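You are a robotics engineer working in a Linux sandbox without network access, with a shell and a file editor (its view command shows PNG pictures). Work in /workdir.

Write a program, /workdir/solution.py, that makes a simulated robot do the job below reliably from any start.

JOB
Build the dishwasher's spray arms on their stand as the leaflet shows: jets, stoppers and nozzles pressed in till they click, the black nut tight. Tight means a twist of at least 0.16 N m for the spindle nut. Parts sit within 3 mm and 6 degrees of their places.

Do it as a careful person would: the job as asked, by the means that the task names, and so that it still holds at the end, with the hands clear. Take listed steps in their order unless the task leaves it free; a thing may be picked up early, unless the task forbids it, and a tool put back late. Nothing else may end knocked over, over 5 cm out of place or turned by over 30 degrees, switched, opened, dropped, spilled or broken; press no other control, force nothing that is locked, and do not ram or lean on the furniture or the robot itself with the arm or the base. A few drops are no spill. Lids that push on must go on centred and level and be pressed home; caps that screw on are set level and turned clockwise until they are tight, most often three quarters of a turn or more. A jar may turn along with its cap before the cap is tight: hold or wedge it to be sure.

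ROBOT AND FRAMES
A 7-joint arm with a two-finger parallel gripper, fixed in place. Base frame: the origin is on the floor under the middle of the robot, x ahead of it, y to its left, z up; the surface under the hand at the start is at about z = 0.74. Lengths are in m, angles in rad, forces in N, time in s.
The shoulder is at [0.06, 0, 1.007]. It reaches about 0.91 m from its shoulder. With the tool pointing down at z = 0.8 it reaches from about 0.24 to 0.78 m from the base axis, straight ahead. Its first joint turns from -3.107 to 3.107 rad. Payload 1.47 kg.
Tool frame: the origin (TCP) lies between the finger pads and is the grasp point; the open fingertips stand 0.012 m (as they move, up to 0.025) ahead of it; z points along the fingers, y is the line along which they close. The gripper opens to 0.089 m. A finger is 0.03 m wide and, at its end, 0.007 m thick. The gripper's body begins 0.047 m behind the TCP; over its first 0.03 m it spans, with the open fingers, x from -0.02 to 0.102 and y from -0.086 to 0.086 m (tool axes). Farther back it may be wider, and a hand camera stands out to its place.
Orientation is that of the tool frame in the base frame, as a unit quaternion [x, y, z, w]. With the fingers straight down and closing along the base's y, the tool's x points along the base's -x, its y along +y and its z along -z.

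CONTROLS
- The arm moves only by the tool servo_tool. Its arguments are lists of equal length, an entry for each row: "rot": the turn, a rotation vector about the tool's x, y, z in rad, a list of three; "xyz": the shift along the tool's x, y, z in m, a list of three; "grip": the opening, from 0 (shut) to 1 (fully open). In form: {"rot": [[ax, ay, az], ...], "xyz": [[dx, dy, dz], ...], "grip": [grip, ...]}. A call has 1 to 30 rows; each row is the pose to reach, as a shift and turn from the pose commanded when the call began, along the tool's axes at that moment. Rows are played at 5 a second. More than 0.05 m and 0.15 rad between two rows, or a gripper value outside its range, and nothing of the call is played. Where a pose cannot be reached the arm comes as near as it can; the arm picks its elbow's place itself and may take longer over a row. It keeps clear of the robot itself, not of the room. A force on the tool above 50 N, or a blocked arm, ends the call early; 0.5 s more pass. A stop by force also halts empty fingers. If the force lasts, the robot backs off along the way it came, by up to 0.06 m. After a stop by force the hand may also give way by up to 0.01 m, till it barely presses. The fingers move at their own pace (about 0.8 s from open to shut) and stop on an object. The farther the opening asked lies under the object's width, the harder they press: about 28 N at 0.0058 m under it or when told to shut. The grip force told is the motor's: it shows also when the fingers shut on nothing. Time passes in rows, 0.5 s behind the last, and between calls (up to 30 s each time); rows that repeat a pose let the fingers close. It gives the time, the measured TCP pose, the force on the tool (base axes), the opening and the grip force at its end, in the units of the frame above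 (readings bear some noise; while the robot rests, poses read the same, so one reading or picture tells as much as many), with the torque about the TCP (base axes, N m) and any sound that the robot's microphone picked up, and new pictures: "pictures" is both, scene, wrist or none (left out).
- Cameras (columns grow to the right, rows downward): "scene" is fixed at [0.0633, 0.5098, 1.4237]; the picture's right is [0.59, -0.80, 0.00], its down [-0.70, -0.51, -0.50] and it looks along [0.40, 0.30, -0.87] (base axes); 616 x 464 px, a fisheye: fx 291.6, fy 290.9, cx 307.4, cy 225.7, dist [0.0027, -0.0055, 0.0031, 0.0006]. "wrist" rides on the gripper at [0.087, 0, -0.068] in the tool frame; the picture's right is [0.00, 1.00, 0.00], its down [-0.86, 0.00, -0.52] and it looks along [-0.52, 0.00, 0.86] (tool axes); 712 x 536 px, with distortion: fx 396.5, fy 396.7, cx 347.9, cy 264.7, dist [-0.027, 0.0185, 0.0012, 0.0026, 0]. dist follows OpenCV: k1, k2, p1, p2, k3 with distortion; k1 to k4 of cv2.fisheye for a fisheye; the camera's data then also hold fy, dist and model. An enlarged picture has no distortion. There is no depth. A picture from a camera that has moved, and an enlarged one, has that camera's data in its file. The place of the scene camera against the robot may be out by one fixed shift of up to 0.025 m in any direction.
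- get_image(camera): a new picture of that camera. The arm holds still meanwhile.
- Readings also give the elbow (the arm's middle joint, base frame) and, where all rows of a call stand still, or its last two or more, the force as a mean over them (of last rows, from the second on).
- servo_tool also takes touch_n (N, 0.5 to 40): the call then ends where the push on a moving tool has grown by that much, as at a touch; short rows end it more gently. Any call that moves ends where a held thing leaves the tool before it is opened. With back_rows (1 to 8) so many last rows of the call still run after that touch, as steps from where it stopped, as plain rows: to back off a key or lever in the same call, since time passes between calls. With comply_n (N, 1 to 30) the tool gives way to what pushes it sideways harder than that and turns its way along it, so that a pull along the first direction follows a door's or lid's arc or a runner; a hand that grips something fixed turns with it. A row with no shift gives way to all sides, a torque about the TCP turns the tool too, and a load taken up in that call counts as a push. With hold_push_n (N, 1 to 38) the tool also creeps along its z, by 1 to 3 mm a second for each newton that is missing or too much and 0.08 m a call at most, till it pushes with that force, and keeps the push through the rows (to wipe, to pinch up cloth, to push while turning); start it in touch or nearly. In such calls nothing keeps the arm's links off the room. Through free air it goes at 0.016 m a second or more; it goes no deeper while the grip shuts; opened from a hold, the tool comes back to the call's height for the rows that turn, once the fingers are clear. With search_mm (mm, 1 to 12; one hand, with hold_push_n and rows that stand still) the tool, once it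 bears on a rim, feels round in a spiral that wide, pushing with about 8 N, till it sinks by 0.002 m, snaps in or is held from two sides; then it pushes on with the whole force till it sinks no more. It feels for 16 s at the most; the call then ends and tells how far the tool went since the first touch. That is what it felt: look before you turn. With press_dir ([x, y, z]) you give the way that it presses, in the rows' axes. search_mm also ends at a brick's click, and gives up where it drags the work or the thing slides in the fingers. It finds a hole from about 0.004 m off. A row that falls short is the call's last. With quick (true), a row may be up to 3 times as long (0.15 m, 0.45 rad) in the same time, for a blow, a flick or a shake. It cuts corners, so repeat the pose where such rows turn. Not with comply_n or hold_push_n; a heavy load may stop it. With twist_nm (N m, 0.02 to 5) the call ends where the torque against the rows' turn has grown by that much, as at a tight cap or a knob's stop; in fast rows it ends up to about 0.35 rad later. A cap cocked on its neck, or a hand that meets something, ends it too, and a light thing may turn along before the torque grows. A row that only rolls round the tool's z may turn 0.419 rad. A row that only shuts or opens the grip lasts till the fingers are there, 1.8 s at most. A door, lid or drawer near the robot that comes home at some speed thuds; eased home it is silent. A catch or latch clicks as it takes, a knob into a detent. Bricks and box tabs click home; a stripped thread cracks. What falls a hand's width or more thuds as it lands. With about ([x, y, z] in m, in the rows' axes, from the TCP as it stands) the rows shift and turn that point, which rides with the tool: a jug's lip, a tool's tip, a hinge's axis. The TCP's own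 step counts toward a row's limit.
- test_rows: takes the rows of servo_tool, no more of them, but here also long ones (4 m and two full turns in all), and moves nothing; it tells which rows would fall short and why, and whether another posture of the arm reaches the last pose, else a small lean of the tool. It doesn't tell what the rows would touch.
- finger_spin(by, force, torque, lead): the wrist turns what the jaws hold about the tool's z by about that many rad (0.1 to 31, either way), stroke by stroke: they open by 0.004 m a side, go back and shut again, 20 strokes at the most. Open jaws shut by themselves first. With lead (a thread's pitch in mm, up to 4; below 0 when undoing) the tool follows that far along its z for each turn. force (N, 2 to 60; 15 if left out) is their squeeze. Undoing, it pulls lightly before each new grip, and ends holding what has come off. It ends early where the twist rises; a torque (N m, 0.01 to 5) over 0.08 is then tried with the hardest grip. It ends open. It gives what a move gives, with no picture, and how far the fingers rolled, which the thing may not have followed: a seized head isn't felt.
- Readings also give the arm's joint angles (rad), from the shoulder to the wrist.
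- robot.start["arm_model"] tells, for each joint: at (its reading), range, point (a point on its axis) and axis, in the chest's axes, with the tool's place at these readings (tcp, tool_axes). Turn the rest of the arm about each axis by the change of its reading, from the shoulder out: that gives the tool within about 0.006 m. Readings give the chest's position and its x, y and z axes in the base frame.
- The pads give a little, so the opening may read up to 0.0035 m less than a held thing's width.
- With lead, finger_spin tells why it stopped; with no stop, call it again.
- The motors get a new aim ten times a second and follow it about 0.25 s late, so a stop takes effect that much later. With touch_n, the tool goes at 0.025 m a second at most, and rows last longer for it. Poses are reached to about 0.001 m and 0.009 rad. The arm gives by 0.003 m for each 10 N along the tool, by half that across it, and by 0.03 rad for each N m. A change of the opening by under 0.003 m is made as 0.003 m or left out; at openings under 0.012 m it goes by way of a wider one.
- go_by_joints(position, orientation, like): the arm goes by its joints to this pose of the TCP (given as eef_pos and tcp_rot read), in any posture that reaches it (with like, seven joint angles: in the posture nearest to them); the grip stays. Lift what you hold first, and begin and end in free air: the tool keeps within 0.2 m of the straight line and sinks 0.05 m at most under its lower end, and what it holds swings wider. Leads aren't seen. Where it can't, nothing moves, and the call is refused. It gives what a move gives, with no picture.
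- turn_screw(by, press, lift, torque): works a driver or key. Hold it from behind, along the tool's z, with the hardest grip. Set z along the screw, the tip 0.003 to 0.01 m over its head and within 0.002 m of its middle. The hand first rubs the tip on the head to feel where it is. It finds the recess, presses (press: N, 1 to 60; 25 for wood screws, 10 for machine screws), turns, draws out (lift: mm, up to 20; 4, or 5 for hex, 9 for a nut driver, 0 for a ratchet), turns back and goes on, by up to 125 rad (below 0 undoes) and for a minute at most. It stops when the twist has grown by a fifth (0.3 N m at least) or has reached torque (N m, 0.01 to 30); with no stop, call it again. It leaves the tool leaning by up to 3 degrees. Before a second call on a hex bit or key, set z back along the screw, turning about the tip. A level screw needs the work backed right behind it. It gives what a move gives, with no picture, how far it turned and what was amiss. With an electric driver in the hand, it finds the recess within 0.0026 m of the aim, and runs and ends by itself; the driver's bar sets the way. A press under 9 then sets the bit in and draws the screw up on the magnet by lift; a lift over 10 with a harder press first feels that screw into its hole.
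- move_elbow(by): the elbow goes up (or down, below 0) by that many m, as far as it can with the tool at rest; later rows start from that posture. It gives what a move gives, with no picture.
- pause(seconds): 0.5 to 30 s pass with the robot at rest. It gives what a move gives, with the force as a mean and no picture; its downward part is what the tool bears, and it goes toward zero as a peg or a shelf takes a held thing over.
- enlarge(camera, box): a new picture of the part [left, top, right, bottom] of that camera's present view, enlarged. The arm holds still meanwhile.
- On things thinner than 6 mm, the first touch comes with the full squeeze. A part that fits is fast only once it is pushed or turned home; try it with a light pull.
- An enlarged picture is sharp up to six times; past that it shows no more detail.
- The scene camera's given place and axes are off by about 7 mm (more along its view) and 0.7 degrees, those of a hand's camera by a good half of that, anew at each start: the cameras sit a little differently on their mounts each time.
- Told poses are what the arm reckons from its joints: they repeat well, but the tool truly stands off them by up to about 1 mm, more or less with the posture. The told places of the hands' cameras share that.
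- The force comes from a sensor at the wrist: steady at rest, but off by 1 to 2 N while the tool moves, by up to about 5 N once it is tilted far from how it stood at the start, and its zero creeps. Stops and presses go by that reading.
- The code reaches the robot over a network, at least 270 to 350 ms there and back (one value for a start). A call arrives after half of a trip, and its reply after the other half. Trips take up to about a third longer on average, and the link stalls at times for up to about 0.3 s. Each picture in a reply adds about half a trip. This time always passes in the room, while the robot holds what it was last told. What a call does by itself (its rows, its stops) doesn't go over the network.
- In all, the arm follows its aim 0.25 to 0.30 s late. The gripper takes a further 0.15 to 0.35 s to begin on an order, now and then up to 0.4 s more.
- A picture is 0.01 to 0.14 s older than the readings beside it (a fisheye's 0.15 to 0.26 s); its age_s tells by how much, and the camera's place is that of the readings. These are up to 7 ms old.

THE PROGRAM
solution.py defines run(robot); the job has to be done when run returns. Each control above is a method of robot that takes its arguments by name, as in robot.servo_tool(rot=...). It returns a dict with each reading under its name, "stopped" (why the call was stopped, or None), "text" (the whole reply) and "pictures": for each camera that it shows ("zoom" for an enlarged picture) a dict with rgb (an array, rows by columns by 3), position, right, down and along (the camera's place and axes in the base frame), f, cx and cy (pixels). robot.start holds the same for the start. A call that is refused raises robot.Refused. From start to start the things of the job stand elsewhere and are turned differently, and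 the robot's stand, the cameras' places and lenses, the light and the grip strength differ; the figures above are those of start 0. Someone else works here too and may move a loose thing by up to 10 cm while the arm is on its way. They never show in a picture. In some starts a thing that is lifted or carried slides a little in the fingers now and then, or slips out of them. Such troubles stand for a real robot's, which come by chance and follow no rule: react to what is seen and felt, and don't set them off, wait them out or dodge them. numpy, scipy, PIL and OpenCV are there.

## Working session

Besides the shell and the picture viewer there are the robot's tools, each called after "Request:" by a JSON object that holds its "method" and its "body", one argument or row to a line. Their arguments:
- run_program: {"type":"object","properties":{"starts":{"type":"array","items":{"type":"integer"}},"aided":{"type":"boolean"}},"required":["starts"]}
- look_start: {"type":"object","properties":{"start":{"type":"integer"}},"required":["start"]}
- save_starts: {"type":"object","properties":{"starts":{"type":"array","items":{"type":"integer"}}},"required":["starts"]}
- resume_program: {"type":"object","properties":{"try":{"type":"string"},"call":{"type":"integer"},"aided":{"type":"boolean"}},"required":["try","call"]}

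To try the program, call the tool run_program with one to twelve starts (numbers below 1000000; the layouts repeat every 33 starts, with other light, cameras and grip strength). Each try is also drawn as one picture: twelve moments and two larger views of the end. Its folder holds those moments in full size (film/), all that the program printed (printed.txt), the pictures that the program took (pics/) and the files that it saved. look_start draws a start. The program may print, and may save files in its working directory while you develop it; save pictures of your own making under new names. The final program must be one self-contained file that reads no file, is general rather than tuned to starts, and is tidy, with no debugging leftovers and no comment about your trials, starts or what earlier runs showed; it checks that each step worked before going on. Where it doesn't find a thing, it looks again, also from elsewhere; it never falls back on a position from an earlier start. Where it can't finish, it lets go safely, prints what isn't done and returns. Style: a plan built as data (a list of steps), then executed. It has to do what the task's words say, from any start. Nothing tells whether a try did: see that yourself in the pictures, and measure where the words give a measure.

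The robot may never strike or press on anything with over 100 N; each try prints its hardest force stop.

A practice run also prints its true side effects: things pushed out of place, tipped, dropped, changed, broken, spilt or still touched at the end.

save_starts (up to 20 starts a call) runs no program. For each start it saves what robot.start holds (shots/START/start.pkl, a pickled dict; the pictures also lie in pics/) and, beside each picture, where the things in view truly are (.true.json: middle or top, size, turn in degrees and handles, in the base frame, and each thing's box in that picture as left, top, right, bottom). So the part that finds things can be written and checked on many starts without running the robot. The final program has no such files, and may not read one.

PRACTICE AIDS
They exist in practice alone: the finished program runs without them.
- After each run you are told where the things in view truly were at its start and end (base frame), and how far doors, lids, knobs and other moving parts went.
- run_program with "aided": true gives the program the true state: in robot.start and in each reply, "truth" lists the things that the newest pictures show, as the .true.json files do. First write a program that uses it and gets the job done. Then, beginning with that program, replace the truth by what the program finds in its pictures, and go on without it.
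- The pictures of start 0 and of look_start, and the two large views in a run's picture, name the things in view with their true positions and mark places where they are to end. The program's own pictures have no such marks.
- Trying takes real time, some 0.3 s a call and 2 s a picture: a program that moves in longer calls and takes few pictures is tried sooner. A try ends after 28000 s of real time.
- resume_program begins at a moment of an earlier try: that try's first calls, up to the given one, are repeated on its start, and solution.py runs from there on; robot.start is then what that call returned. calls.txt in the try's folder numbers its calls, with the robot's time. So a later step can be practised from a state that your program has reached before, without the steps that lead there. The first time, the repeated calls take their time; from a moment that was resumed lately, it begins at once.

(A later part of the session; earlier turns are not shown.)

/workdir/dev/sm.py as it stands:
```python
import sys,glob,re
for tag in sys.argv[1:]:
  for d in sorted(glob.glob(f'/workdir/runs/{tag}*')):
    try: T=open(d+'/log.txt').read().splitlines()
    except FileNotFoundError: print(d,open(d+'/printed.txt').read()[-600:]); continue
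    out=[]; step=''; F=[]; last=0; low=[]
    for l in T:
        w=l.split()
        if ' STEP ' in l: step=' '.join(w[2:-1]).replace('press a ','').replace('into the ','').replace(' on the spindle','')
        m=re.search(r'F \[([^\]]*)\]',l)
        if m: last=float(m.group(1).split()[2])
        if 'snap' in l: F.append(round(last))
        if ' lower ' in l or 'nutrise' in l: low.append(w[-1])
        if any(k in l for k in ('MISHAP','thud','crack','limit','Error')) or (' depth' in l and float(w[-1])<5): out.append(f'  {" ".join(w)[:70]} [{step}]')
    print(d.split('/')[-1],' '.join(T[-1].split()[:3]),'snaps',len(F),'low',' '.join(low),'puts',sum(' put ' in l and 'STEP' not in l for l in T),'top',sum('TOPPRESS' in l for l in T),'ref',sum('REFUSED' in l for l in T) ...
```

Request:
{"method": "run_program", "body": {
  "starts": [71,74,75,78,81,83,85,86,88,89,92,94]
}}

```text
start 71: the program ran to its end; ended at 1455 s after 767 calls; force stops 0; side effects: none; picture: runs/041_start71/film.png
truly, at the start (base frame, m): bearing ring middle [0.446, 0.12, 0.744], turned 123.0 degrees; wash arm middle [0.483, 0.377, 0.749], turned -65.0 degrees; spacer middle [0.74, 0.238, 0.753], turned -176.0 degrees; rinse arm middle [0.295, 0.182, 0.748], turned -50.0 degrees; bearing ring middle [0.653, 0.219, 0.744], turned -69.0 degrees; wash jet middle [0.263, 0.647, 0.748], turned 83.0 degrees; wash jet middle [0.265, 0.459, 0.756], turned 65.0 degrees; wash jet middle [0.145, 0.646, 0.749], turned -155.0 degrees; wash jet middle [0.296, 0.314, 0.748], turned 38.0 degrees; wash jet middle [0.086, 0.578, 0.748], turned 154.0 degrees; wash jet middle [0.162, 0.361, 0.748], turned 136.0 degrees; flush stopper middle [0.34, 0.57, 0.748], turned 117.0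 degrees; flush stopper middle [0.316, 0.376, 0.756], turned -175.0 degrees; rinse nozzle middle [0.407, 0.154, 0.747], turned -73.0 degrees; rinse nozzle middle [0.417, 0.205, 0.747], turned -5.0 degrees; rinse nozzle middle [0.365, 0.214, 0.747], turned -100.0 degrees
truly, at the end (base frame, m): wash arm middle [0.382, 0.311, 0.788], turned 135.0 degrees; spacer middle [0.382, 0.311, 0.81], turned -151.0 degrees; rinse arm middle [0.381, 0.311, 0.831], turned -136.0 degrees; bearing ring middle [0.381, 0.311, 0.843], turned -46.0 degrees; wash jet middle [0.445, 0.247, 0.801], turned -90.0 degrees; wash jet middle [0.318, 0.375, 0.801], turned 132.0 degrees; wash jet middle [0.473, 0.219, 0.801], turned -126.0 degrees; wash jet middle [0.346, 0.346, 0.801], turned 178.0 degrees; wash jet middle [0.29, 0.403, 0.801], turned -163.0 degrees; wash jet middle [0.417, 0.276, 0.801], turned -88.0 degrees; flush stopper middle [0.502, 0.191, 0.801], turned -107.0 degrees; flush stopper middle [0.261, 0.431, 0.801], turned 178.0 degrees; rinse nozzle middle [0.337, 0.268, 0.842], turned 134.0 degrees; rinse nozzle middle [0.469, 0.396, 0.842], turned 149.0 degrees; rinse nozzle middle [0.295, 0.225, 0.843], turned -38.0 degrees; rinse nozzle middle [0.426, 0.354, 0.843], turned -46.0 degrees
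put the bearing ring on the spindle: the fingers missed the bearing ring
The spray arms are built.

start 74: the program ran to its end; ended at 1691 s after 875 calls; force stops 0; side effects: none; picture: runs/041_start74/film.png
truly, at the start (base frame, m): bearing ring middle [0.741, 0.29, 0.744], turned 1.0 degrees; wash arm middle [0.529, 0.553, 0.749], turned -43.0 degrees; spacer middle [0.832, 0.203, 0.753], turned 97.0 degrees; rinse arm middle [0.338, 0.331, 0.748], turned -44.0 degrees; bearing ring middle [0.587, 0.021, 0.744], turned -91.0 degrees; wash jet middle [0.093, 0.543, 0.748], turned 162.0 degrees; wash jet middle [0.263, 0.738, 0.748], turned 133.0 degrees; wash jet middle [0.106, 0.636, 0.748], turned 17.0 degrees; wash jet middle [0.454, 0.526, 0.748], turned 22.0 degrees; wash jet middle [0.45, 0.428, 0.756], turned -115.0 degrees; flush stopper middle [0.137, 0.501, 0.748], turned 145.0 degrees; flush stopper middle [0.372, 0.618, 0.748], turned -120.0 degrees; rinse nozzle middle [0.516, 0.187, 0.747], turned -91.0 degrees; rinse nozzle middle [0.54, 0.099, 0.747], turned -127.0 degrees; rinse nozzle middle [0.541, 0.405, 0.747], turned 120.0 degrees; rinse nozzle middle [0.596, 0.402, 0.747], turned 152.0 degrees
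truly, at the end (base frame, m): bearing ring middle [0.452, 0.381, 0.843], turned 22.0 degrees; wash arm middle [0.452, 0.382, 0.788], turned -45.0 degrees; spacer middle [0.453, 0.382, 0.81], turned 124.0 degrees; rinse arm middle [0.452, 0.382, 0.831], turned -136.0 degrees; wash jet middle [0.544, 0.29, 0.801], turned -162.0 degrees; wash jet middle [0.389, 0.445, 0.801], turned -162.0 degrees; wash jet middle [0.36, 0.474, 0.801], turned -111.0 degrees; wash jet middle [0.516, 0.318, 0.801], turned -106.0 degrees; wash jet middle [0.488, 0.346, 0.801], turned -113.0 degrees; wash jet middle [0.417, 0.417, 0.801], turned -151.0 degrees; flush stopper middle [0.332, 0.502, 0.801], turned -159.0 degrees; flush stopper middle [0.572, 0.261, 0.801], turned -102.0 degrees; rinse nozzle middle [0.408, 0.339, 0.842], turned 136.0 degrees; rinse nozzle middle [0.497, 0.425, 0.842], turned -46.0 degrees; rinse nozzle middle [0.364, 0.297, 0.843], turned 143.0 degrees; rinse nozzle middle [0.54, 0.466, 0.842], turned 112.0 degrees
put the rinse arm on the spindle: the fingers missed the rinse arm
The spray arms are built.

start 75: the program ran to its end; ended at 1468 s after 759 calls; force stops 0; side effects: none; picture: runs/041_start75/film.png
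truly, at the start (base frame, m): bearing ring middle [0.784, 0.03, 0.744], turned 107.0 degrees; wash arm middle [0.525, 0.375, 0.749], turned 135.0 degrees; spacer middle [0.843, 0.149, 0.753], turned -140.0 degrees; rinse arm middle [0.342, 0.215, 0.748], turned 124.0 degrees; bearing ring middle [0.486, 0.099, 0.744], turned -101.0 degrees; wash jet middle [0.243, 0.448, 0.748], turned 45.0 degrees; wash jet middle [0.194, 0.261, 0.748], turned -134.0 degrees; wash jet middle [0.301, 0.506, 0.748], turned 158.0 degrees; wash jet middle [0.225, 0.221, 0.748], turned 177.0 degrees; wash jet middle [0.416, 0.409, 0.748], turned -116.0 degrees; flush stopper middle [0.22, 0.381, 0.748], turned -101.0 degrees; flush stopper middle [0.354, 0.319, 0.756], turned 180.0 degrees; rinse nozzle middle [0.476, 0.239, 0.755], turned 136.0 degrees; rinse nozzle middle [0.653, 0.122, 0.747], turned -147.0 degrees; rinse nozzle middle [0.605, 0.13, 0.747], turned 110.0 degrees; rinse nozzle middle [0.629, 0.191, 0.747], turned 39.0 degrees
truly, at the end (base frame, m): bearing ring middle [0.417, 0.275, 0.843], turned 141.0 degrees; wash arm middle [0.417, 0.275, 0.788], turned -45.0 degrees; spacer middle [0.417, 0.276, 0.81], turned -112.0 degrees; rinse arm middle [0.417, 0.276, 0.831], turned 46.0 degrees; wash jet middle [0.509, 0.184, 0.801], turned -99.0 degrees; wash jet middle [0.353, 0.339, 0.801], turned 163.0 degrees; wash jet middle [0.481, 0.212, 0.801], turned -101.0 degrees; wash jet middle [0.452, 0.24, 0.801], turned -95.0 degrees; wash jet middle [0.382, 0.311, 0.801], turned 92.0 degrees; wash jet middle [0.325, 0.367, 0.801], turned -164.0 degrees; flush stopper middle [0.296, 0.395, 0.801], turned -168.0 degrees; flush stopper middle [0.537, 0.155, 0.801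], turned -144.0 degrees; rinse nozzle middle [0.374, 0.231, 0.843], turned 104.0 degrees; rinse nozzle middle [0.502, 0.363, 0.842], turned 134.0 degrees; rinse nozzle middle [0.332, 0.188, 0.843], turned -50.0 degrees; rinse nozzle middle [0.46, 0.32, 0.842], turned 141.0 degrees
The spray arms are built.

start 78: the program ran to its end; ended at 1583 s after 826 calls; force stops 0; side effects: none; picture: runs/041_start78/film.png
truly, at the start (base frame, m): bearing ring middle [0.805, -0.071, 0.744], turned -30.0 degrees; wash arm middle [0.569, 0.286, 0.749], turned -44.0 degrees; spacer middle [0.819, 0.167, 0.753], turned 55.0 degrees; rinse arm middle [0.379, 0.14, 0.748], turned -51.0 degrees; bearing ring middle [0.652, 0.295, 0.744], turned -36.0 degrees; wash jet middle [0.224, 0.262, 0.748], turned 149.0 degrees; wash jet middle [0.355, 0.076, 0.749], turned -16.0 degrees; wash jet middle [0.453, 0.119, 0.749], turned 81.0 degrees; wash jet middle [0.421, 0.321, 0.756], turned 178.0 degrees; wash jet middle [0.245, 0.184, 0.748], turned -147.0 degrees; wash jet middle [0.606, 0.369, 0.748], turned -87.0 degrees; flush stopper middle [0.29, 0.308, 0.748], turned -5.0 degrees; flush stopper middle [0.49, 0.457, 0.748], turned 106.0 degrees; rinse nozzle middle [0.791, 0.084, 0.747], turned -172.0 degrees; rinse nozzle middle [0.575, 0.181, 0.747], turned -47.0 degrees; rinse nozzle middle [0.556, -0.051, 0.747], turned 55.0 degrees
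truly, at the end (base frame, m): bearing ring middle [0.487, 0.205, 0.843], turned 0.0 degrees; wash arm middle [0.488, 0.205, 0.788], turned 135.0 degrees; spacer middle [0.488, 0.205, 0.81], turned 68.0 degrees; rinse arm middle [0.488, 0.205, 0.831], turned -137.0 degrees; wash jet middle [0.552, 0.141, 0.801], turned -125.0 degrees; wash jet middle [0.523, 0.169, 0.801], turned -103.0 degrees; wash jet middle [0.453, 0.24, 0.801], turned -104.0 degrees; wash jet middle [0.396, 0.297, 0.801], turned 166.0 degrees; wash jet middle [0.424, 0.268, 0.801], turned 162.0 degrees; wash jet middle [0.58, 0.113, 0.801], turned -101.0 degrees; flush stopper middle [0.368, 0.325, 0.801], turned 173.0 degrees; flush stopper middle [0.608, 0.085, 0.801], turned -129.0 degrees; rinse nozzle middle [0.576, 0.288, 0.842], turned 165.0 degrees; rinse nozzle middle [0.442, 0.162, 0.842], turned 162.0 degrees; rinse nozzle middle [0.533, 0.247, 0.842], turned 135.0 degrees; rinse nozzle middle [0.399, 0.121, 0.843], turned 165.0 degrees
The spray arms are built.

start 81: the program ran to its end; ended at 1410 s after 739 calls; force stops 0; side effects: none; picture: runs/041_start81/film.png
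truly, at the start (base frame, m): bearing ring middle [0.556, -0.355, 0.744], turned -63.0 degrees; wash arm middle [0.611, 0.053, 0.749], turned 105.0 degrees; spacer middle [0.524, -0.165, 0.753], turned -180.0 degrees; rinse arm middle [0.375, -0.049, 0.748], turned -114.0 degrees; bearing ring middle [0.63, -0.197, 0.744], turned -28.0 degrees; wash jet middle [0.586, 0.271, 0.749], turned 177.0 degrees; wash jet middle [0.673, 0.363, 0.749], turned 127.0 degrees; wash jet middle [0.353, 0.211, 0.748], turned -96.0 degrees; wash jet middle [0.477, 0.455, 0.748], turned -100.0 degrees; wash jet middle [0.413, 0.17, 0.748], turned -143.0 degrees; wash jet middle [0.41, 0.211, 0.748], turned -177.0 degrees; flush stopper middle [0.419, 0.119, 0.748], turned -46.0 degrees; flush stopper middle [0.635, 0.414, 0.748], turned 162.0 degrees; rinse nozzle middle [0.411, -0.346, 0.747], turned 4.0 degrees; rinse nozzle middle [0.504, 0.09, 0.755], turned 50.0 degrees; rinse nozzle middle [0.454, -0.368, 0.747], turned -158.0 degrees
truly, at the end (base frame, m): bearing ring middle [0.489, 0.05, 0.843], turned -21.0 degrees; wash arm middle [0.49, 0.05, 0.788], turned 90.0 degrees; spacer middle [0.49, 0.05, 0.81], turned -154.0 degrees; rinse arm middle [0.49, 0.05, 0.831], turned -180.0 degrees; wash jet middle [0.489, -0.04, 0.801], turned -111.0 degrees; wash jet middle [0.49, 0.18, 0.801], turned 140.0 degrees; wash jet middle [0.49, 0.14, 0.801], turned 138.0 degrees; wash jet middle [0.489, -0.08, 0.801], turned -138.0 degrees; wash jet middle [0.489, 0.0, 0.801], turned -40.0 degrees; wash jet middle [0.49, 0.1, 0.801], turned 139.0 degrees; flush stopper middle [0.49, 0.22, 0.801], turned 157.0 degrees; flush stopper middle [0.489, -0.12, 0.801], turned -110.0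 degrees; rinse nozzle middle [0.551, 0.05, 0.843], turned -84.0 degrees; rinse nozzle middle [0.427, 0.049, 0.842], turned -100.0 degrees; rinse nozzle middle [0.367, 0.049, 0.842], turned 90.0 degrees; rinse nozzle middle [0.611, 0.051, 0.842], turned -119.0 degrees
The spray arms are built.

start 83: the program ran to its end; ended at 1405 s after 734 calls; force stops 0; side effects: none; picture: runs/041_start83/film.png
truly, at the start (base frame, m): bearing ring middle [0.535, 0.367, 0.744], turned 34.0 degrees; wash arm middle [0.404, 0.398, 0.749], turned -45.0 degrees; spacer middle [0.708, 0.031, 0.753], turned 10.0 degrees; rinse arm middle [0.278, 0.241, 0.748], turned -43.0 degrees; bearing ring middle [0.753, 0.168, 0.744], turned 49.0 degrees; wash jet middle [0.303, 0.292, 0.748], turned -49.0 degrees; wash jet middle [0.0, 0.478, 0.749], turned 69.0 degrees; wash jet middle [0.05, 0.46, 0.748], turned 10.0 degrees; wash jet middle [0.206, 0.386, 0.748], turned 112.0 degrees; wash jet middle [0.196, 0.753, 0.748], turned -160.0 degrees; wash jet middle [0.102, 0.424, 0.748], turned -163.0 degrees; flush stopper middle [0.005, 0.57, 0.748], turned -21.0 degrees; flush stopper middle [0.146, 0.491, 0.748], turned -32.0 degrees; rinse nozzle middle [0.368, 0.23, 0.747], turned -90.0 degrees; rinse nozzle middle [0.594, 0.224, 0.747], turned -100.0 degrees; rinse nozzle middle [0.259, 0.187, 0.747], turned -167.0 degrees
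truly, at the end (base frame, m): wash arm middle [0.346, 0.346, 0.788], turned -45.0 degrees; rinse arm middle [0.346, 0.346, 0.831], turned -135.0 degrees; wash jet middle [0.311, 0.382, 0.801], turned -175.0 degrees; wash jet middle [0.254, 0.438, 0.801], turned -162.0 degrees; wash jet middle [0.41, 0.283, 0.801], turned -88.0 degrees; wash jet middle [0.381, 0.311, 0.801], turned -89.0 degrees; wash jet middle [0.438, 0.254, 0.801], turned -76.0 degrees; wash jet middle [0.283, 0.41, 0.801], turned -177.0 degrees; flush stopper middle [0.226, 0.467, 0.801], turned -157.0 degrees; flush stopper middle [0.466, 0.226, 0.801], turned -135.0 degrees; rinse nozzle middle [0.302, 0.302, 0.842], turned -42.0 degrees; rinse nozzle middle [0.432, 0.433, 0.842], turned -38.0 degrees; rinse nozzle middle [0.26, 0.26, 0.842], turned 151.0 degrees; rinse nozzle middle [0.39, 0.39, 0.842], turned -78.0 degrees; spindle nut middle [0.346, 0.347, 0.859], turned -153.0 degrees; nozzle board middle [0.52, 0.096, 0.747], turned -45.0 degrees
press a nozzle into the rinse arm at +0.062 m: the fingers missed the nozzle
The spray arms are built.

start 85: the program ran to its end; ended at 1622 s after 861 calls; force stops 0; side effects: none; picture: runs/041_start85/film.png
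truly, at the start (base frame, m): bearing ring middle [0.735, 0.131, 0.744], turned -57.0 degrees; wash arm middle [0.534, 0.322, 0.749], turned -44.0 degrees; spacer middle [0.573, -0.099, 0.753], turned -7.0 degrees; rinse arm middle [0.293, 0.201, 0.748], turned -49.0 degrees; bearing ring middle [0.472, 0.092, 0.744], turned 60.0 degrees; wash jet middle [0.353, 0.456, 0.748], turned 150.0 degrees; wash jet middle [0.364, 0.41, 0.748], turned 52.0 degrees; wash jet middle [0.364, 0.228, 0.748], turned -127.0 degrees; wash jet middle [0.487, 0.28, 0.748], turned -45.0 degrees; wash jet middle [0.239, 0.337, 0.748], turned -163.0 degrees; wash jet middle [0.268, 0.356, 0.749], turned -149.0 degrees; flush stopper middle [0.251, 0.298, 0.749], turned -15.0 degrees; flush stopper middle [0.548, 0.422, 0.748], turned -163.0 degrees; rinse nozzle middle [0.494, 0.22, 0.755], turned -91.0 degrees; rinse nozzle middle [0.504, 0.06, 0.747], turned 38.0 degrees; rinse nozzle middle [0.407, 0.261, 0.755], turned 170.0 degrees
truly, at the end (base frame, m): bearing ring middle [0.452, 0.24, 0.843], turned -39.0 degrees; wash arm middle [0.452, 0.24, 0.788], turned 135.0 degrees; spacer middle [0.453, 0.24, 0.81], turned 38.0 degrees; rinse arm middle [0.452, 0.24, 0.831], turned -135.0 degrees; wash jet middle [0.544, 0.148, 0.801], turned -106.0 degrees; wash jet middle [0.389, 0.304, 0.801], turned 43.0 degrees; wash jet middle [0.417, 0.275, 0.801], turned 86.0 degrees; wash jet middle [0.488, 0.205, 0.801], turned -65.0 degrees; wash jet middle [0.36, 0.332, 0.801], turned 177.0 degrees; wash jet middle [0.516, 0.176, 0.801], turned 35.0 degrees; flush stopper middle [0.332, 0.36, 0.801], turned -33.0 degrees; flush stopper middle [0.572, 0.12, 0.801], turned -140.0 degrees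; rinse nozzle middle [0.366, 0.154, 0.842], turned 173.0 degrees; rinse nozzle middle [0.496, 0.284, 0.842], turned 139.0 degrees; rinse nozzle middle [0.408, 0.196, 0.842], turned 176.0 degrees; rinse nozzle middle [0.538, 0.326, 0.843], turned 132.0 degrees
put the spindle nut on the spindle: the spindle nut doesn't go down the spindle
The spray arms are built.

start 86: the program ran to its end; ended at 1438 s after 744 calls; force stops 0; side effects: none; picture: runs/041_start86/film.png
truly, at the start (base frame, m): bearing ring middle [0.737, 0.302, 0.744], turned -86.0 degrees; wash arm middle [0.413, 0.421, 0.749], turned 127.0 degrees; spacer middle [0.475, -0.005, 0.753], turned -138.0 degrees; rinse arm middle [0.267, 0.228, 0.748], turned -26.0 degrees; bearing ring middle [0.598, 0.194, 0.744], turned -97.0 degrees; wash jet middle [0.276, 0.709, 0.749], turned 8.0 degrees; wash jet middle [0.122, 0.408, 0.749], turned -146.0 degrees; wash jet middle [0.035, 0.434, 0.748], turned -67.0 degrees; wash jet middle [0.295, 0.32, 0.748], turned -73.0 degrees; flush stopper middle [-0.001, 0.503, 0.748], turned -8.0 degrees; flush stopper middle [0.164, 0.384, 0.748], turned -87.0 degrees; rinse nozzle middle [0.634, 0.053, 0.747], turned 153.0 degrees; rinse nozzle middle [0.434, 0.127, 0.747], turned -110.0 degrees; rinse nozzle middle [0.81, 0.244, 0.747], turned -35.0 degrees; rinse nozzle middle [0.488, 0.234, 0.755], turned -143.0 degrees; spindle nut middle [0.614, 0.296, 0.75], turned -51.0 degrees
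truly, at the end (base frame, m): bearing ring middle [0.346, 0.346, 0.843], turned -56.0 degrees; wash arm middle [0.346, 0.346, 0.788], turned 135.0 degrees; spacer middle [0.346, 0.347, 0.81], turned -86.0 degrees; rinse arm middle [0.346, 0.346, 0.831], turned -135.0 degrees; wash jet middle [0.439, 0.255, 0.801], turned -113.0 degrees; wash jet middle [0.311, 0.382, 0.801], turned -142.0 degrees; wash jet middle [0.41, 0.283, 0.801], turned -90.0 degrees; wash jet middle [0.282, 0.41, 0.801], turned -175.0 degrees; wash jet middle [0.382, 0.311, 0.801], turned -88.0 degrees; wash jet middle [0.254, 0.438, 0.801], turned 156.0 degrees; flush stopper middle [0.467, 0.227, 0.801], turned -101.0 degrees; flush stopper middle [0.226, 0.466, 0.801], turned -155.0 degrees; rinse nozzle middle [0.26, 0.259, 0.843], turned -44.0 degrees; rinse nozzle middle [0.302, 0.302, 0.843], turned 135.0 degrees; rinse nozzle middle [0.432, 0.433, 0.842], turned -14.0 degrees; rinse nozzle middle [0.39, 0.39, 0.842], turned -8.0 degrees
The spray arms are built.

start 88: the program ran to its end; ended at 1622 s after 878 calls; force stops 1, the hardest at 50 N; side effects: none; picture: runs/041_start88/film.png
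truly, at the start (base frame, m): bearing ring middle [0.466, 0.17, 0.744], turned 179.0 degrees; wash arm middle [0.521, 0.447, 0.749], turned -30.0 degrees; spacer middle [0.605, -0.019, 0.753], turned -67.0 degrees; rinse arm middle [0.29, 0.28, 0.748], turned -37.0 degrees; bearing ring middle [0.638, 0.231, 0.744], turned -166.0 degrees; wash jet middle [0.274, 0.767, 0.748], turned 57.0 degrees; wash jet middle [0.081, 0.51, 0.749], turned 147.0 degrees; wash jet middle [0.228, 0.446, 0.748], turned 111.0 degrees; wash jet middle [0.274, 0.522, 0.748], turned -103.0 degrees; wash jet middle [0.143, 0.67, 0.748], turned -21.0 degrees; wash jet middle [0.314, 0.424, 0.756], turned -65.0 degrees; flush stopper middle [0.401, 0.628, 0.748], turned -157.0 degrees; flush stopper middle [0.127, 0.419, 0.748], turned 160.0 degrees; rinse nozzle middle [0.748, 0.413, 0.747], turned -141.0 degrees; rinse nozzle middle [0.56, 0.23, 0.755], turned 144.0 degrees; rinse nozzle middle [0.363, 0.373, 0.755], turned -62.0 degrees
truly, at the end (base frame, m): wash arm middle [0.417, 0.346, 0.788], turned 135.0 degrees; rinse arm middle [0.417, 0.346, 0.831], turned -136.0 degrees; wash jet middle [0.509, 0.254, 0.801], turned -141.0 degrees; wash jet middle [0.353, 0.41, 0.801], turned 103.0 degrees; wash jet middle [0.452, 0.311, 0.801], turned -96.0 degrees; wash jet middle [0.325, 0.438, 0.801], turned 155.0 degrees; wash jet middle [0.48, 0.283, 0.801], turned -101.0 degrees; wash jet middle [0.381, 0.382, 0.801], turned 174.0 degrees; flush stopper middle [0.537, 0.226, 0.801], turned -129.0 degrees; flush stopper middle [0.297, 0.467, 0.801], turned -157.0 degrees; rinse nozzle middle [0.505, 0.431, 0.842], turned 176.0 degrees; rinse nozzle middle [0.462, 0.389, 0.842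], turned 103.0 degrees; rinse nozzle middle [0.372, 0.303, 0.843], turned 122.0 degrees; rinse nozzle middle [0.329, 0.262, 0.843], turned 164.0 degrees; spindle nut middle [0.417, 0.347, 0.859], turned -37.0 degrees; nozzle board middle [0.59, 0.096, 0.747], turned -45.0 degrees
clear the stand: stopped in row 3: the force on the tool passed its limit at 50 N (the readings are from after the stop); the commanded pose is now the measured one
put the spacer on the spindle: the part slipped out of the fingers
The spray arms are built.

start 89: the program ran to its end; ended at 1751 s after 946 calls; force stops 0; side effects: none; picture: runs/041_start89/film.png
truly, at the start (base frame, m): bearing ring middle [0.7, 0.485, 0.744], turned -165.0 degrees; wash arm middle [0.406, 0.454, 0.749], turned 131.0 degrees; spacer middle [0.613, 0.452, 0.753], turned -171.0 degrees; rinse arm middle [0.233, 0.287, 0.748], turned -45.0 degrees; bearing ring middle [0.411, 0.054, 0.744], turned 69.0 degrees; wash jet middle [0.114, 0.471, 0.748], turned -111.0 degrees; wash jet middle [0.14, 0.441, 0.749], turned 165.0 degrees; wash jet middle [0.355, 0.37, 0.756], turned 72.0 degrees; wash jet middle [0.073, 0.413, 0.748], turned -161.0 degrees; wash jet middle [0.266, 0.664, 0.748], turned 26.0 degrees; wash jet middle [0.354, 0.616, 0.748], turned 158.0 degrees; flush stopper middle [0.254, 0.401, 0.756], turned 25.0 degrees; rinse nozzle middle [0.222, 0.233, 0.747], turned 169.0 degrees; rinse nozzle middle [0.548, 0.213, 0.747], turned 39.0 degrees; rinse nozzle middle [0.669, 0.245, 0.747], turned -69.0 degrees; rinse nozzle middle [0.601, 0.204, 0.747], turned -161.0 degrees
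truly, at the end (base frame, m): bearing ring middle [0.311, 0.382, 0.843], turned -142.0 degrees; wash arm middle [0.311, 0.382, 0.788], turned 135.0 degrees; spacer middle [0.311, 0.382, 0.81], turned -112.0 degrees; rinse arm middle [0.311, 0.382, 0.831], turned -134.0 degrees; wash jet middle [0.219, 0.474, 0.801], turned -165.0 degrees; wash jet middle [0.374, 0.318, 0.801], turned -47.0 degrees; wash jet middle [0.346, 0.346, 0.801], turned -17.0 degrees; wash jet middle [0.275, 0.417, 0.801], turned -170.0 degrees; wash jet middle [0.247, 0.445, 0.801], turned -163.0 degrees; wash jet middle [0.403, 0.29, 0.801], turned -56.0 degrees; flush stopper middle [0.191, 0.502, 0.801], turned -155.0 degrees; flush stopper middle [0.431, 0.261, 0.801], turned -87.0 degrees; rinse nozzle middle [0.396, 0.469, 0.842], turned -77.0 degrees; rinse nozzle middle [0.267, 0.337, 0.842], turned -44.0 degrees; rinse nozzle middle [0.225, 0.294, 0.843], turned -45.0 degrees; rinse nozzle middle [0.354, 0.426, 0.842], turned -14.0 degrees
put the wash arm on the spindle: the part slipped out of the fingers
put the spindle nut on the spindle: the spindle nut doesn't go down the spindle
put the spindle nut on the spindle: the spindle nut doesn't go down the spindle
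The spray arms are built.

start 92: the program ran to its end; ended at 1509 s after 772 calls; force stops 0; side effects: none; picture: runs/041_start92/film.png
truly, at the start (base frame, m): bearing ring middle [0.644, 0.151, 0.744], turned 95.0 degrees; wash arm middle [0.428, 0.428, 0.749], turned -44.0 degrees; spacer middle [0.507, 0.441, 0.753], turned -82.0 degrees; rinse arm middle [0.144, 0.324, 0.748], turned -35.0 degrees; bearing ring middle [0.789, 0.177, 0.744], turned -114.0 degrees; wash jet middle [0.242, 0.426, 0.756], turned -166.0 degrees; wash jet middle [0.32, 0.389, 0.756], turned -154.0 degrees; wash jet middle [0.195, 0.391, 0.748], turned -105.0 degrees; wash jet middle [0.024, 0.567, 0.748], turned -86.0 degrees; wash jet middle [0.294, 0.219, 0.748], turned 144.0 degrees; wash jet middle [0.223, 0.707, 0.748], turned -91.0 degrees; flush stopper middle [0.412, 0.528, 0.748], turned 92.0 degrees; flush stopper middle [0.312, 0.631, 0.748], turned 59.0 degrees; rinse nozzle middle [0.62, 0.031, 0.747], turned -39.0 degrees; rinse nozzle middle [0.333, 0.257, 0.747], turned -51.0 degrees; rinse nozzle middle [0.387, 0.293, 0.755], turned -117.0 degrees
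truly, at the end (base frame, m): wash arm middle [0.346, 0.347, 0.788], turned -45.0 degrees; spacer middle [0.346, 0.347, 0.81], turned -14.0 degrees; rinse arm middle [0.346, 0.346, 0.831], turned -133.0 degrees; bearing ring middle [0.346, 0.346, 0.843], turned -76.0 degrees; wash jet middle [0.282, 0.41, 0.801], turned -145.0 degrees; wash jet middle [0.382, 0.311, 0.801], turned -108.0 degrees; wash jet middle [0.254, 0.438, 0.801], turned -131.0 degrees; wash jet middle [0.41, 0.283, 0.801], turned -99.0 degrees; wash jet middle [0.311, 0.382, 0.801], turned -175.0 degrees; wash jet middle [0.438, 0.255, 0.801], turned -82.0 degrees; flush stopper middle [0.225, 0.466, 0.801], turned -158.0 degrees; flush stopper middle [0.467, 0.227, 0.801], turned -102.0 degrees; rinse nozzle middle [0.262, 0.258, 0.843], turned -43.0 degrees; rinse nozzle middle [0.43, 0.435, 0.842], turned -43.0 degrees; rinse nozzle middle [0.304, 0.301, 0.843], turned -49.0 degrees; rinse nozzle middle [0.389, 0.391, 0.842], turned -76.0 degrees
The spray arms are built.

start 94: the program ran to its end; ended at 823 s after 469 calls; force stops 0; side effects: none; picture: runs/041_start94/film.png
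truly, at the start (base frame, m): bearing ring middle [0.656, 0.085, 0.744], turned 11.0 degrees; wash arm middle [0.537, 0.34, 0.749], turned 137.0 degrees; spacer middle [0.412, 0.161, 0.753], turned 5.0 degrees; rinse arm middle [0.26, 0.297, 0.748], turned -64.0 degrees; bearing ring middle [0.572, 0.183, 0.744], turned -139.0 degrees; wash jet middle [0.347, 0.632, 0.748], turned 2.0 degrees; wash jet middle [0.328, 0.453, 0.749], turned 9.0 degrees; wash jet middle [0.115, 0.412, 0.748], turned 148.0 degrees; wash jet middle [0.386, 0.386, 0.748], turned -39.0 degrees; wash jet middle [0.315, 0.566, 0.748], turned -85.0 degrees; wash jet middle [0.514, 0.455, 0.748], turned -158.0 degrees; flush stopper middle [0.289, 0.521, 0.748], turned 58.0 degrees; flush stopper middle [0.047, 0.535, 0.748], turned -95.0 degrees; rinse nozzle middle [0.393, 0.103, 0.747], turned -43.0 degrees; rinse nozzle middle [0.623, 0.166, 0.747], turned -85.0 degrees; rinse nozzle middle [0.536, -0.039, 0.747], turned -161.0 degrees
truly, at the end (base frame, m): bearing ring middle [0.656, 0.085, 0.744], turned 11.0 degrees; wash arm middle [0.381, 0.311, 0.788], turned -45.0 degrees; spacer middle [0.412, 0.161, 0.753], turned 5.0 degrees; rinse arm middle [0.26, 0.297, 0.748], turned -64.0 degrees; wash jet middle [0.473, 0.219, 0.801], turned -77.0 degrees; wash jet middle [0.346, 0.347, 0.801], turned -12.0 degrees; wash jet middle [0.318, 0.375, 0.801], turned -169.0 degrees; wash jet middle [0.445, 0.248, 0.801], turned -121.0 degrees; wash jet middle [0.417, 0.276, 0.801], turned -89.0 degrees; wash jet middle [0.29, 0.404, 0.801], turned -154.0 degrees; flush stopper middle [0.262, 0.433, 0.802], turned -170.0 degrees; flush stopper middle [0.047, 0.535, 0.748], turned -95.0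 degrees; rinse nozzle middle [0.393, 0.103, 0.747], turned -43.0 degrees; rinse nozzle middle [0.623, 0.166, 0.747], turned -85.0 degrees; rinse nozzle middle [0.536, -0.039, 0.747], turned -161.0 degrees; rinse nozzle middle [0.691, 0.298, 0.747], turned 171.0 degrees
press a stopper into the wash arm at -0.170 m: there is no way to the stopper
press a stopper into the wash arm at -0.170 m: there is no way to the stopper
press a stopper into the wash arm at -0.170 m: there is no way to the stopper
press a stopper into the wash arm at -0.170 m: there is no way to the stopper
press a stopper into the wash arm at -0.170 m: there is no way to the stopper
Not done: press a stopper into the wash arm at -0.170 m; press a stopper into the wash arm at +0.170 m; put the spacer on the spindle; clear the stand; put the rinse arm on the spindle; put the bearing ring on the spindle; put the spindle nut on the spindle; tighten the nut; press a nozzle into the rinse arm at -0.062 m; press a nozzle into the rinse arm at +0.062 m; press a nozzle into the rinse arm at -0.122 m; press a nozzle into the rinse arm at +0.122 m; leave the rinse arm crosswise
```

```bash
cd /workdir/dev; python3 sm.py 041 | grep -v "^  "; cd ../runs; echo; grep -A22 "STEP press a stopper" 041_start94/log.txt | cut -c1-170; echo; grep -B14 -A6 "passed its limit" 041_start88/log.txt | cut -c1-190 | head -40
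```

```text
041_start71 767 END 1383s snaps 12 low -1.9 -0.7 -0.8 -0.0 -0.0 -0.3 7.3 0.0 puts 4 top 1 ref 0
041_start74 875 END 1559s snaps 12 low -2.2 -1.4 -0.8 0.6 0.5 0.0 8.1 0.7 puts 8 top 2 ref 0
041_start75 759 END 1461s snaps 12 low -2.3 -0.4 -0.3 -0.8 0.1 -0.2 7.9 0.3 puts 5 top 2 ref 0
041_start78 826 END 1475s snaps 12 low -1.2 -0.1 -0.8 -0.1 0.5 0.2 8.1 0.8 puts 7 top 2 ref 0
041_start81 739 END 1449s snaps 12 low -2.0 -0.1 0.5 -0.8 0.1 -0.2 7.9 0.5 puts 5 top 2 ref 0
041_start83 734 END 1355s snaps 12 low -1.9 0.3 -0.4 0.2 0.4 0.0 8.3 0.9 puts 3 top 1 ref 0
041_start85 861 END 1508s snaps 12 low -1.7 -0.9 -1.2 -1.1 0.5 10.6 -0.2 8.2 0.7 puts 9 top 1 ref 0
041_start86 744 END 1437s snaps 12 low -0.7 -1.1 -0.6 -0.8 0.2 -0.1 7.8 0.4 puts 5 top 1 ref 0
041_start88 878 END 1585s snaps 12 low -2.4 -0.3 1.1 -0.2 0.5 0.5 8.1 1.0 puts 9 top 2 ref 0
041_start89 946 END 1624s snaps 12 low -2.3 -0.4 0.2 -0.6 -0.2 9.8 10.1 -0.5 7.4 -0.3 puts 10 top 1 ref 0
041_start92 772 END 1509s snaps 12 low -1.3 -0.6 0.3 -0.6 0.6 0.1 7.7 0.2 puts 6 top 1 ref 0
041_start94 469 END 948s snaps 6 low -2.0 0.4 puts 3 top 0 ref 0

362 STEP press a stopper into the wash arm at -0.170 m 773s
370   refit stopper [288.7 520.8   8.2] [ 0.  -0.3  0. ] -0.01 [0.97]
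375   refit stopper [288.7 520.5   8.2] [1.3 1.7 0. ] 0.01 [0.96]
376  grip stopper [290.1 522.2   8.2] [-0.53 -0.85  0.  ] ready True lean -0.14 roll 0.0 shift -0.015 op 0.027 easy w 17.0
377     mv [281.1 508.   27.8] d [-0.  -0.1 -0. ] F [ 0.2 -0.2  0.1] T [ 0.03 -0.06 -0.01] o 27.3 
378     mv [281.  507.9  27.8] d [-0.1 -0.2 -0. ] F [ 0.2 -0.1  0.1] T [ 0.02 -0.04 -0.01] o 16.8 
385   fixposture [ 0.42 -0.   -0.5   0.02  0.13 -0.09 -0.1 ] [-0.2  0.1  0.6]
391   fixposture [ 0.51 -0.08 -0.53  0.    0.12 -0.22 -0.02] [ 0.1  0.6 -0.5]
393   rim 6.6 [261.6 431.1  57. ] [-0.2  1.4  0. ]
395   rim 6.6 [261.4 432.5  57. ] [0.2 0.5 0. ]
395   held 6.6 [-1.9  0.  20.1] [ 1.7  0.1 -0.2] [ 0.001 -0.001  0.009]
397     mv [241.9 428.9  88.7] d [ 0.  -0.6  0.4] F [0.  0.  0.4] T [-0.02 -0.08 -0.1 ] o 16.8 
398     mv [242.5 429.3  79.8] d [ 0.6 -0.2  0.5] F [ 1.3 -1.   0.2] T [-0.05 -0.1  -0.09] o 16.8 
399     mv [242.3 429.   77.8] d [ 0.2 -0.3  0.5] F [ 2.  -2.1  0.3] T [-0.05 -0.14 -0.1 ] o 16.8 
400     mv [242.3 428.8  76.5] d [-0.1 -0.2  1.2] F [ 0.8 -1.5  2.8] T [-0.04 -0.16 -0.14] o 16.8 
401     mv [242.3 428.9  76.3] d [-0.2  0.1  3. ] F [ 0.1 -3.   7.1] T [-0.06 -0.23 -0.15] o 16.8 
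402     mv [242.3 428.9  76.2] d [-0.2  0.6  4.9] F [ 0.2 -2.8 11. ] T [-0.04 -0.31 -0.15] o 16.8 
403     mv [242.3 429.   76. ] d [-0.2  1.1  6.7] F [-0.4 -4.2 15.7] T [-0.07 -0.37 -0.18] o 16.8 
404     mv [242.5 429.1  75.8] d [0.  1.8 8.5] F [-0.3 -3.7 19.4] T [-0.04 -0.45 -0.17] o 16.8 
405     mv [242.5 428.6  76.2] d [0.1 2.4 4. ] F [1.  1.1 8.4] T [ 0.02 -0.25 -0.07] o 16.8 
406     mv [242.4 428.2  76.3] d [-0.3  1.7  2.4] F [0.7 1.3 4. ] T [ 0.02 -0.18 -0.08] o 16.8 
407   held 6.6 [-0.5  0.1 20.2] [ 0.3 -0.  -0.3] [ 0.001 -0.001  0.01 ]
407   depth 7.6

24  stand [416.7 346.7   4. ] -45.016873719392414 mount [-0.0013 -0.0018 -0.0011 -0.0085  0.0022  0.0077]
24 STEP clear the stand 67s
30   refit nozzle [363.5 374.   14.7] [-0.1 -0.4  0. ] -0.02 [0.84]
34   refit nozzle [363.4 373.6  14.7] [0.1 0.6 0. ] 0.03 [0.91]
35  grip nozzle [363.4 374.2  14.7] [ 0.46 -0.89  0.  ] ready False lean 0.0 roll 0.0 shift 0.0 op 0.024 easy w 14.0
36     mv [364.8 372.5  34.8] d [0.4 0.1 0.2] F [ 0.1  0.2 -0.2] T [-0.02 -0.02  0.01] o 23.6 
37     mv [364.8 372.5  34.8] d [0.4 0.1 0.2] F [ 0.   0.3 -0.3] T [-0.03 -0.03  0.01] o 13.7 
44     mv [261.4 381.9  26.4] d [0. 0. 0.] F [ 0.  -0.1  0.1] T [ 0.   -0.02  0.01] o 13.7 touch
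47  put nozzle [259.9 380.    6.7]
51   refit jet [314.4 424.6  16.2] [ 0.1 -0.3  0. ] 0.01 [0.96]
55   refit jet [314.5 424.3  16.2] [-0.1  0.3  0. ] 0.01 [0.89]
56  grip jet [314.4 424.6  16.2] [-0.9  -0.44  0.  ] ready False lean 0.0 roll 0.0 shift 0.0 op 0.034 easy w 24.0
57     mv [315.1 424.6  36.6] d [0.7 0.  0.4] F [-0.1  0.  -0.2] T [ 0.04 -0.01  0.  ] o 33.6 
58     mv [312.4 423.1  36.7] d [-2.  -1.5  0.5] F [-4.5 -3.6  3.5] T [-0.04  0.14  0.1 ] o 23.9 
59    servo_tool None stopped in row 3: the force on the tool passed its limit at 50 N (the 
59 MISHAP stopped in row 3: the force on the tool passed its limit at 50 N (the readings are from after the stop); the commanded pose is now the measured one
66     mv [300.  339.4  27.1] d [0.  0.  0.3] F [-0.1 -0.9  1. ] T [ 0.01 -0.04  0.  ] o 23.9 touch
69  put jet [299.9 340.    8.2]
80  survey ['jet board', 'wash arm', 'rinse arm', 'nozzle board'] True 0 {'jet': 6, 'stopper': 2, 'nozzle': 4, 'spacer': 1, 'bearing ring': 2, 'spindle nut': 1}
85   refit nozzle [559.9 231.6  14.7] [ 0.1 -0.5  0. ] 0.01 [0.86]
89   refit nozzle [560.  231.   14.7] [0. 0. 0.] 0.0 []
90  grip nozzle [560.  231.   14.7] [-0.8  0.6  0. ] ready False lean 0.0 roll 0.0 shift 0.0 op 0.024 easy w 14.0
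```

```bash
cd /workdir/runs; for s in 85 89; do grep -A60 "STEP put the spindle nut" 041_start$s/log.txt | grep -v "survey\|fixpos\|refit\|  rim\|rinse" | cut -c1-150 | awk '/STEP tighten/{exit}{print}'; done; grep -h "held 14.1" 041_start*/log.txt | cut -c1-100
```

```text
608 STEP put the spindle nut on the spindle 1032s
616  grip spindle nut [865.2 113.5   9.5] [0. 0. 1.] ready False lean 0.55 roll 0.0 shift -0.01 op 0.043 easy w 33.0
617     mv [863.5 113.3  30. ] d [-0.1 -0.  -0.1] F [ 0.2 -0.3  0.6] T [0.01 0.16 0.  ] o 43.2 
618     mv [863.4 113.2  30. ] d [-0.2 -0.1 -0.1] F [ 0.1 -0.5  0.7] T [0.03 0.16 0.02] o 33.1 
623     mv [699.   79.7  30. ] d [ 0.7 -0.1  0.9] F [-0.1  0.1  1.7] T [0.03 0.11 0.02] o 33.1 
626  put spindle nut [699.9  80.    9.5]
634  grip spindle nut [699.5  79.1   9.5] [0. 0. 1.] ready True lean 0.0 roll 0.0 shift 0.0 op 0.043 easy w 33.0
635     mv [699.3  79.3  27.4] d [-0.2  0.2  0.1] F [0.  0.1 0.1] T [ 0.02  0.12 -0.01] o 42.8 
636     mv [699.4  79.3  27.7] d [-0.1  0.2  0.4] F [0.1 0.  0.4] T [ 0.02  0.12 -0.01] o 33.1 
640   held 14.1 [0.  0.  8.3] [10.3  0.4 -6.1] [ 0.074 -0.012  0.003]
642     mv [444.4 234.5 149.4] d [-0.1  0.3  0.2] F [ 0.1  0.1 -0.2] T [ 0.01  0.11 -0.01] o 33.1 
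643     mv [444.6 234.7 148.5] d [0.  0.  0.2] F [ 0.  -0.3  0.8] T [ 0.04  0.14 -0.01] o 33.1 touch
644     mv [445.  234.9 148.4] d [0.4 0.2 2.1] F [0.2 0.4 3.4] T [0.07 0.08 0.  ] o 33.1 
644   lower 10.6
645 MISHAP the spindle nut doesn't go down the spindle
650     mv [701.3  81.1  28.1] d [1.4 1.1 1.8] F [ 0.1  0.3 -0.1] T [-0.01  0.09 -0.01] o 33.1 
653  put spindle nut [699.9  80.    9.5]
673  grip spindle nut [701.5  80.3   9.5] [0. 0. 1.] ready True lean 0.0 roll 0.0 shift 0.0 op 0.043 easy w 33.0
674     mv [701.   79.8  27.4] d [-0.5 -0.5  0.1] F [ 0.  -0.1 -0.1] T [ 0.03  0.11 -0.01] o 42.8 
675     mv [700.9  79.8  27.5] d [-0.6 -0.5  0.2] F [0.1 0.  0.1] T [ 0.04  0.14 -0.01] o 32.8 
679   held 14.1 [0.  0.  8.3] [ 1.5  0.2 -0.1] [ 0.006  0.006 -0.   ]
681     mv [452.3 238.3 155.5] d [-0.1 -0.4  0.1] F [-0.1 -0.3  0. ] T [ 0.09  0.11 -0.01] o 32.8 
682     mv [451.5 239.4 146.5] d [0.  0.  0.2] F [0.  0.9 0.5] T [-0.04  0.11 -0.01] o 32.8 touch
683     mv [452.4 239.  146.7] d [ 0.9 -0.4  2.4] F [-1.3  2.1  3.5] T [ 0.1   0.18 -0.01] o 32.8 
685     mv [451.7 239.7 143.8] d [ 0.6 -0.3  1.8] F [-0.6  2.2  3.9] T [ 0.03  0.11 -0.01] o 32.8 
685   lower -0.2
619 STEP put the spindle nut on the spindle 1074s
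627  grip spindle nut [410.7 179.4   9.5] [0. 0. 1.] ready True lean 0.0 roll 0.0 shift 0.0 op 0.043 easy w 33.0
628     mv [410.7 179.2  29.3] d [ 0.  -0.2 -0. ] F [0.2 0.  0.4] T [0.02 0.02 0.02] o 42.8 
629     mv [410.8 179.2  29.7] d [ 0.1 -0.2  0.4] F [0.  0.1 0.5] T [-0.01  0.    0.02] o 33.2 
633   held 14.1 [ 0.   0.  10.3] [10.2 -0.3 -5.4] [ 0.072 -0.019  0.003]
635     mv [304.6 371.7 152.2] d [-0.2  0.2  0.3] F [-0.2 -0.2  0. ] T [ 0.01 -0.03  0.01] o 33.2 
636     mv [304.6 371.  150.5] d [0.  0.  0.2] F [-0.1 -0.1  0.7] T [-0.01 -0.03  0.  ] o 33.2 touch
637     mv [305.  371.6 150.3] d [0.4 0.6 2. ] F [-0.4 -0.3  3.6] T [ 0.01 -0.05  0.01] o 33.2 
637   lower 9.8
638 MISHAP the spindle nut doesn't go down the spindle
643     mv [381.2 180.4  29.8] d [0.  0.  0.1] F [0.1 0.1 0.3] T [0.   0.   0.01] o 33.2 touch
646  put spindle nut [379.9 179.8   9.5]
666  grip spindle nut [381.7 180.2   9.5] [0. 0. 1.] ready True lean 0.0 roll 0.0 shift 0.0 op 0.043 easy w 33.0
667     mv [381.6 180.3  26.7] d [-0.1  0.1 -0.6] F [0.1 0.1 0.2] T [-0.02  0.01  0.  ] o 42.8 
668     mv [381.6 180.4  27.1] d [-0.1  0.2 -0.2] F [-0.1  0.   0.3] T [-0.02 -0.01  0.01] o 33.2 
672   held 14.1 [0.  0.  8.3] [10.3 -0.3 -6. ] [ 0.071 -0.027  0.003]
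674     mv [304.8 371.5 149.6] d [-0.   0.1  0.3] F [-0.1 -0.1 -0.1] T [-0.03  0.    0.01] o 33.2 
675     mv [304.4 371.5 147.7] d [0.  0.  0.2] F [-0.1 -0.1  0.7] T [-0.04  0.    0.01] o 33.2 touch
676     mv [305.  372.1 148. ] d [0.6 0.6 2.5] F [-0.4 -0.6  3.6] T [0.   0.01 0.01] o 33.2 
676   lower 10.1
677 MISHAP the spindle nut doesn't go down the spindle
682     mv [380.9 179.6  27.6] d [ 1.  -0.2  1.3] F [0.  0.1 0.1] T [ 0.   -0.01  0.  ] o 33.2 
685  put spindle nut [379.9 179.8   9.5]
705  grip spindle nut [380.3 179.    9.5] [0. 0. 1.] ready True lean 0.0 roll 0.0 shift 0.0 op 0.043 easy w 33.0
706     mv [380.5 178.7  27.3] d [ 0.2 -0.3 -0. ] F [ 0.  -0.1  0.3] T [-0.06  0.01  0.01] o 43.3 
707     mv [380.4 178.6  27.3] d [ 0.1 -0.4 -0. ] F [-0.2 -0.2  0.5] T [-0.03 -0.02  0.01] o 32.8 
711   held 14.1 [0.  0.  8.3] [1.5 0.1 0.2] [ 0.003 -0.001 -0.   ]
713     mv [309.4 379.4 155.5] d [-0.1  0.2 -0.2] F [-0.1 -0.1 -0.1] T [-0.03 -0.01  0.01] o 32.8 
714     mv [310.1 380.7 143.8] d [ 0.  0. -0.] F [ 1.5  2.2 -0.1] T [ 0.   -0.03  0.02] o 32.8 touch
714   lower -0.5
556   held 14.1 [0.  0.  8.3] [ 0.9 -0.1  0.2] [ 0.    -0.004 -0.   ]
647   held 14.1 [0.  0.  8.3] [ 1.9  0.2 -0. ] [-0.004  0.008 -0.   ]
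584   held 14.1 [0.  0.  8.3] [0.7 0.1 0. ] [ 0.007 -0.002 -0.   ]
596   held 14.1 [0.  0.  8.3] [1.1 0.2 0. ] [0.003 0.02  0.   ]
549   held 14.1 [0.  0.  8.3] [ 1.8  0.2 -0.1] [ 0.004  0.001 -0.   ]
518   held 14.1 [0.  0.  8.3] [ 1.9  0.2 -0.6] [-0.006  0.012  0.   ]
640   held 14.1 [0.  0.  8.3] [10.3  0.4 -6.1] [ 0.074 -0.012  0.003]
679   held 14.1 [0.  0.  8.3] [ 1.5  0.2 -0.1] [ 0.006  0.006 -0.   ]
543   held 14.1 [0.  0.  8.3] [ 0.7  0.1 -0.2] [ 0.003  0.002 -0.   ]
658   held 14.1 [0.  0.  8.3] [ 0.5  0.1 -0.7] [ 0.001  0.009 -0.   ]
633   held 14.1 [ 0.   0.  10.3] [10.2 -0.3 -5.4] [ 0.072 -0.019  0.003]
672   held 14.1 [0.  0.  8.3] [10.3 -0.3 -6. ] [ 0.071 -0.027  0.003]
711   held 14.1 [0.  0.  8.3] [1.5 0.1 0.2] [ 0.003 -0.001 -0.   ]
585   held 14.1 [0.  0.  8.3] [0.3 0.  0.1] [-0.004 -0.009 -0.   ]
```

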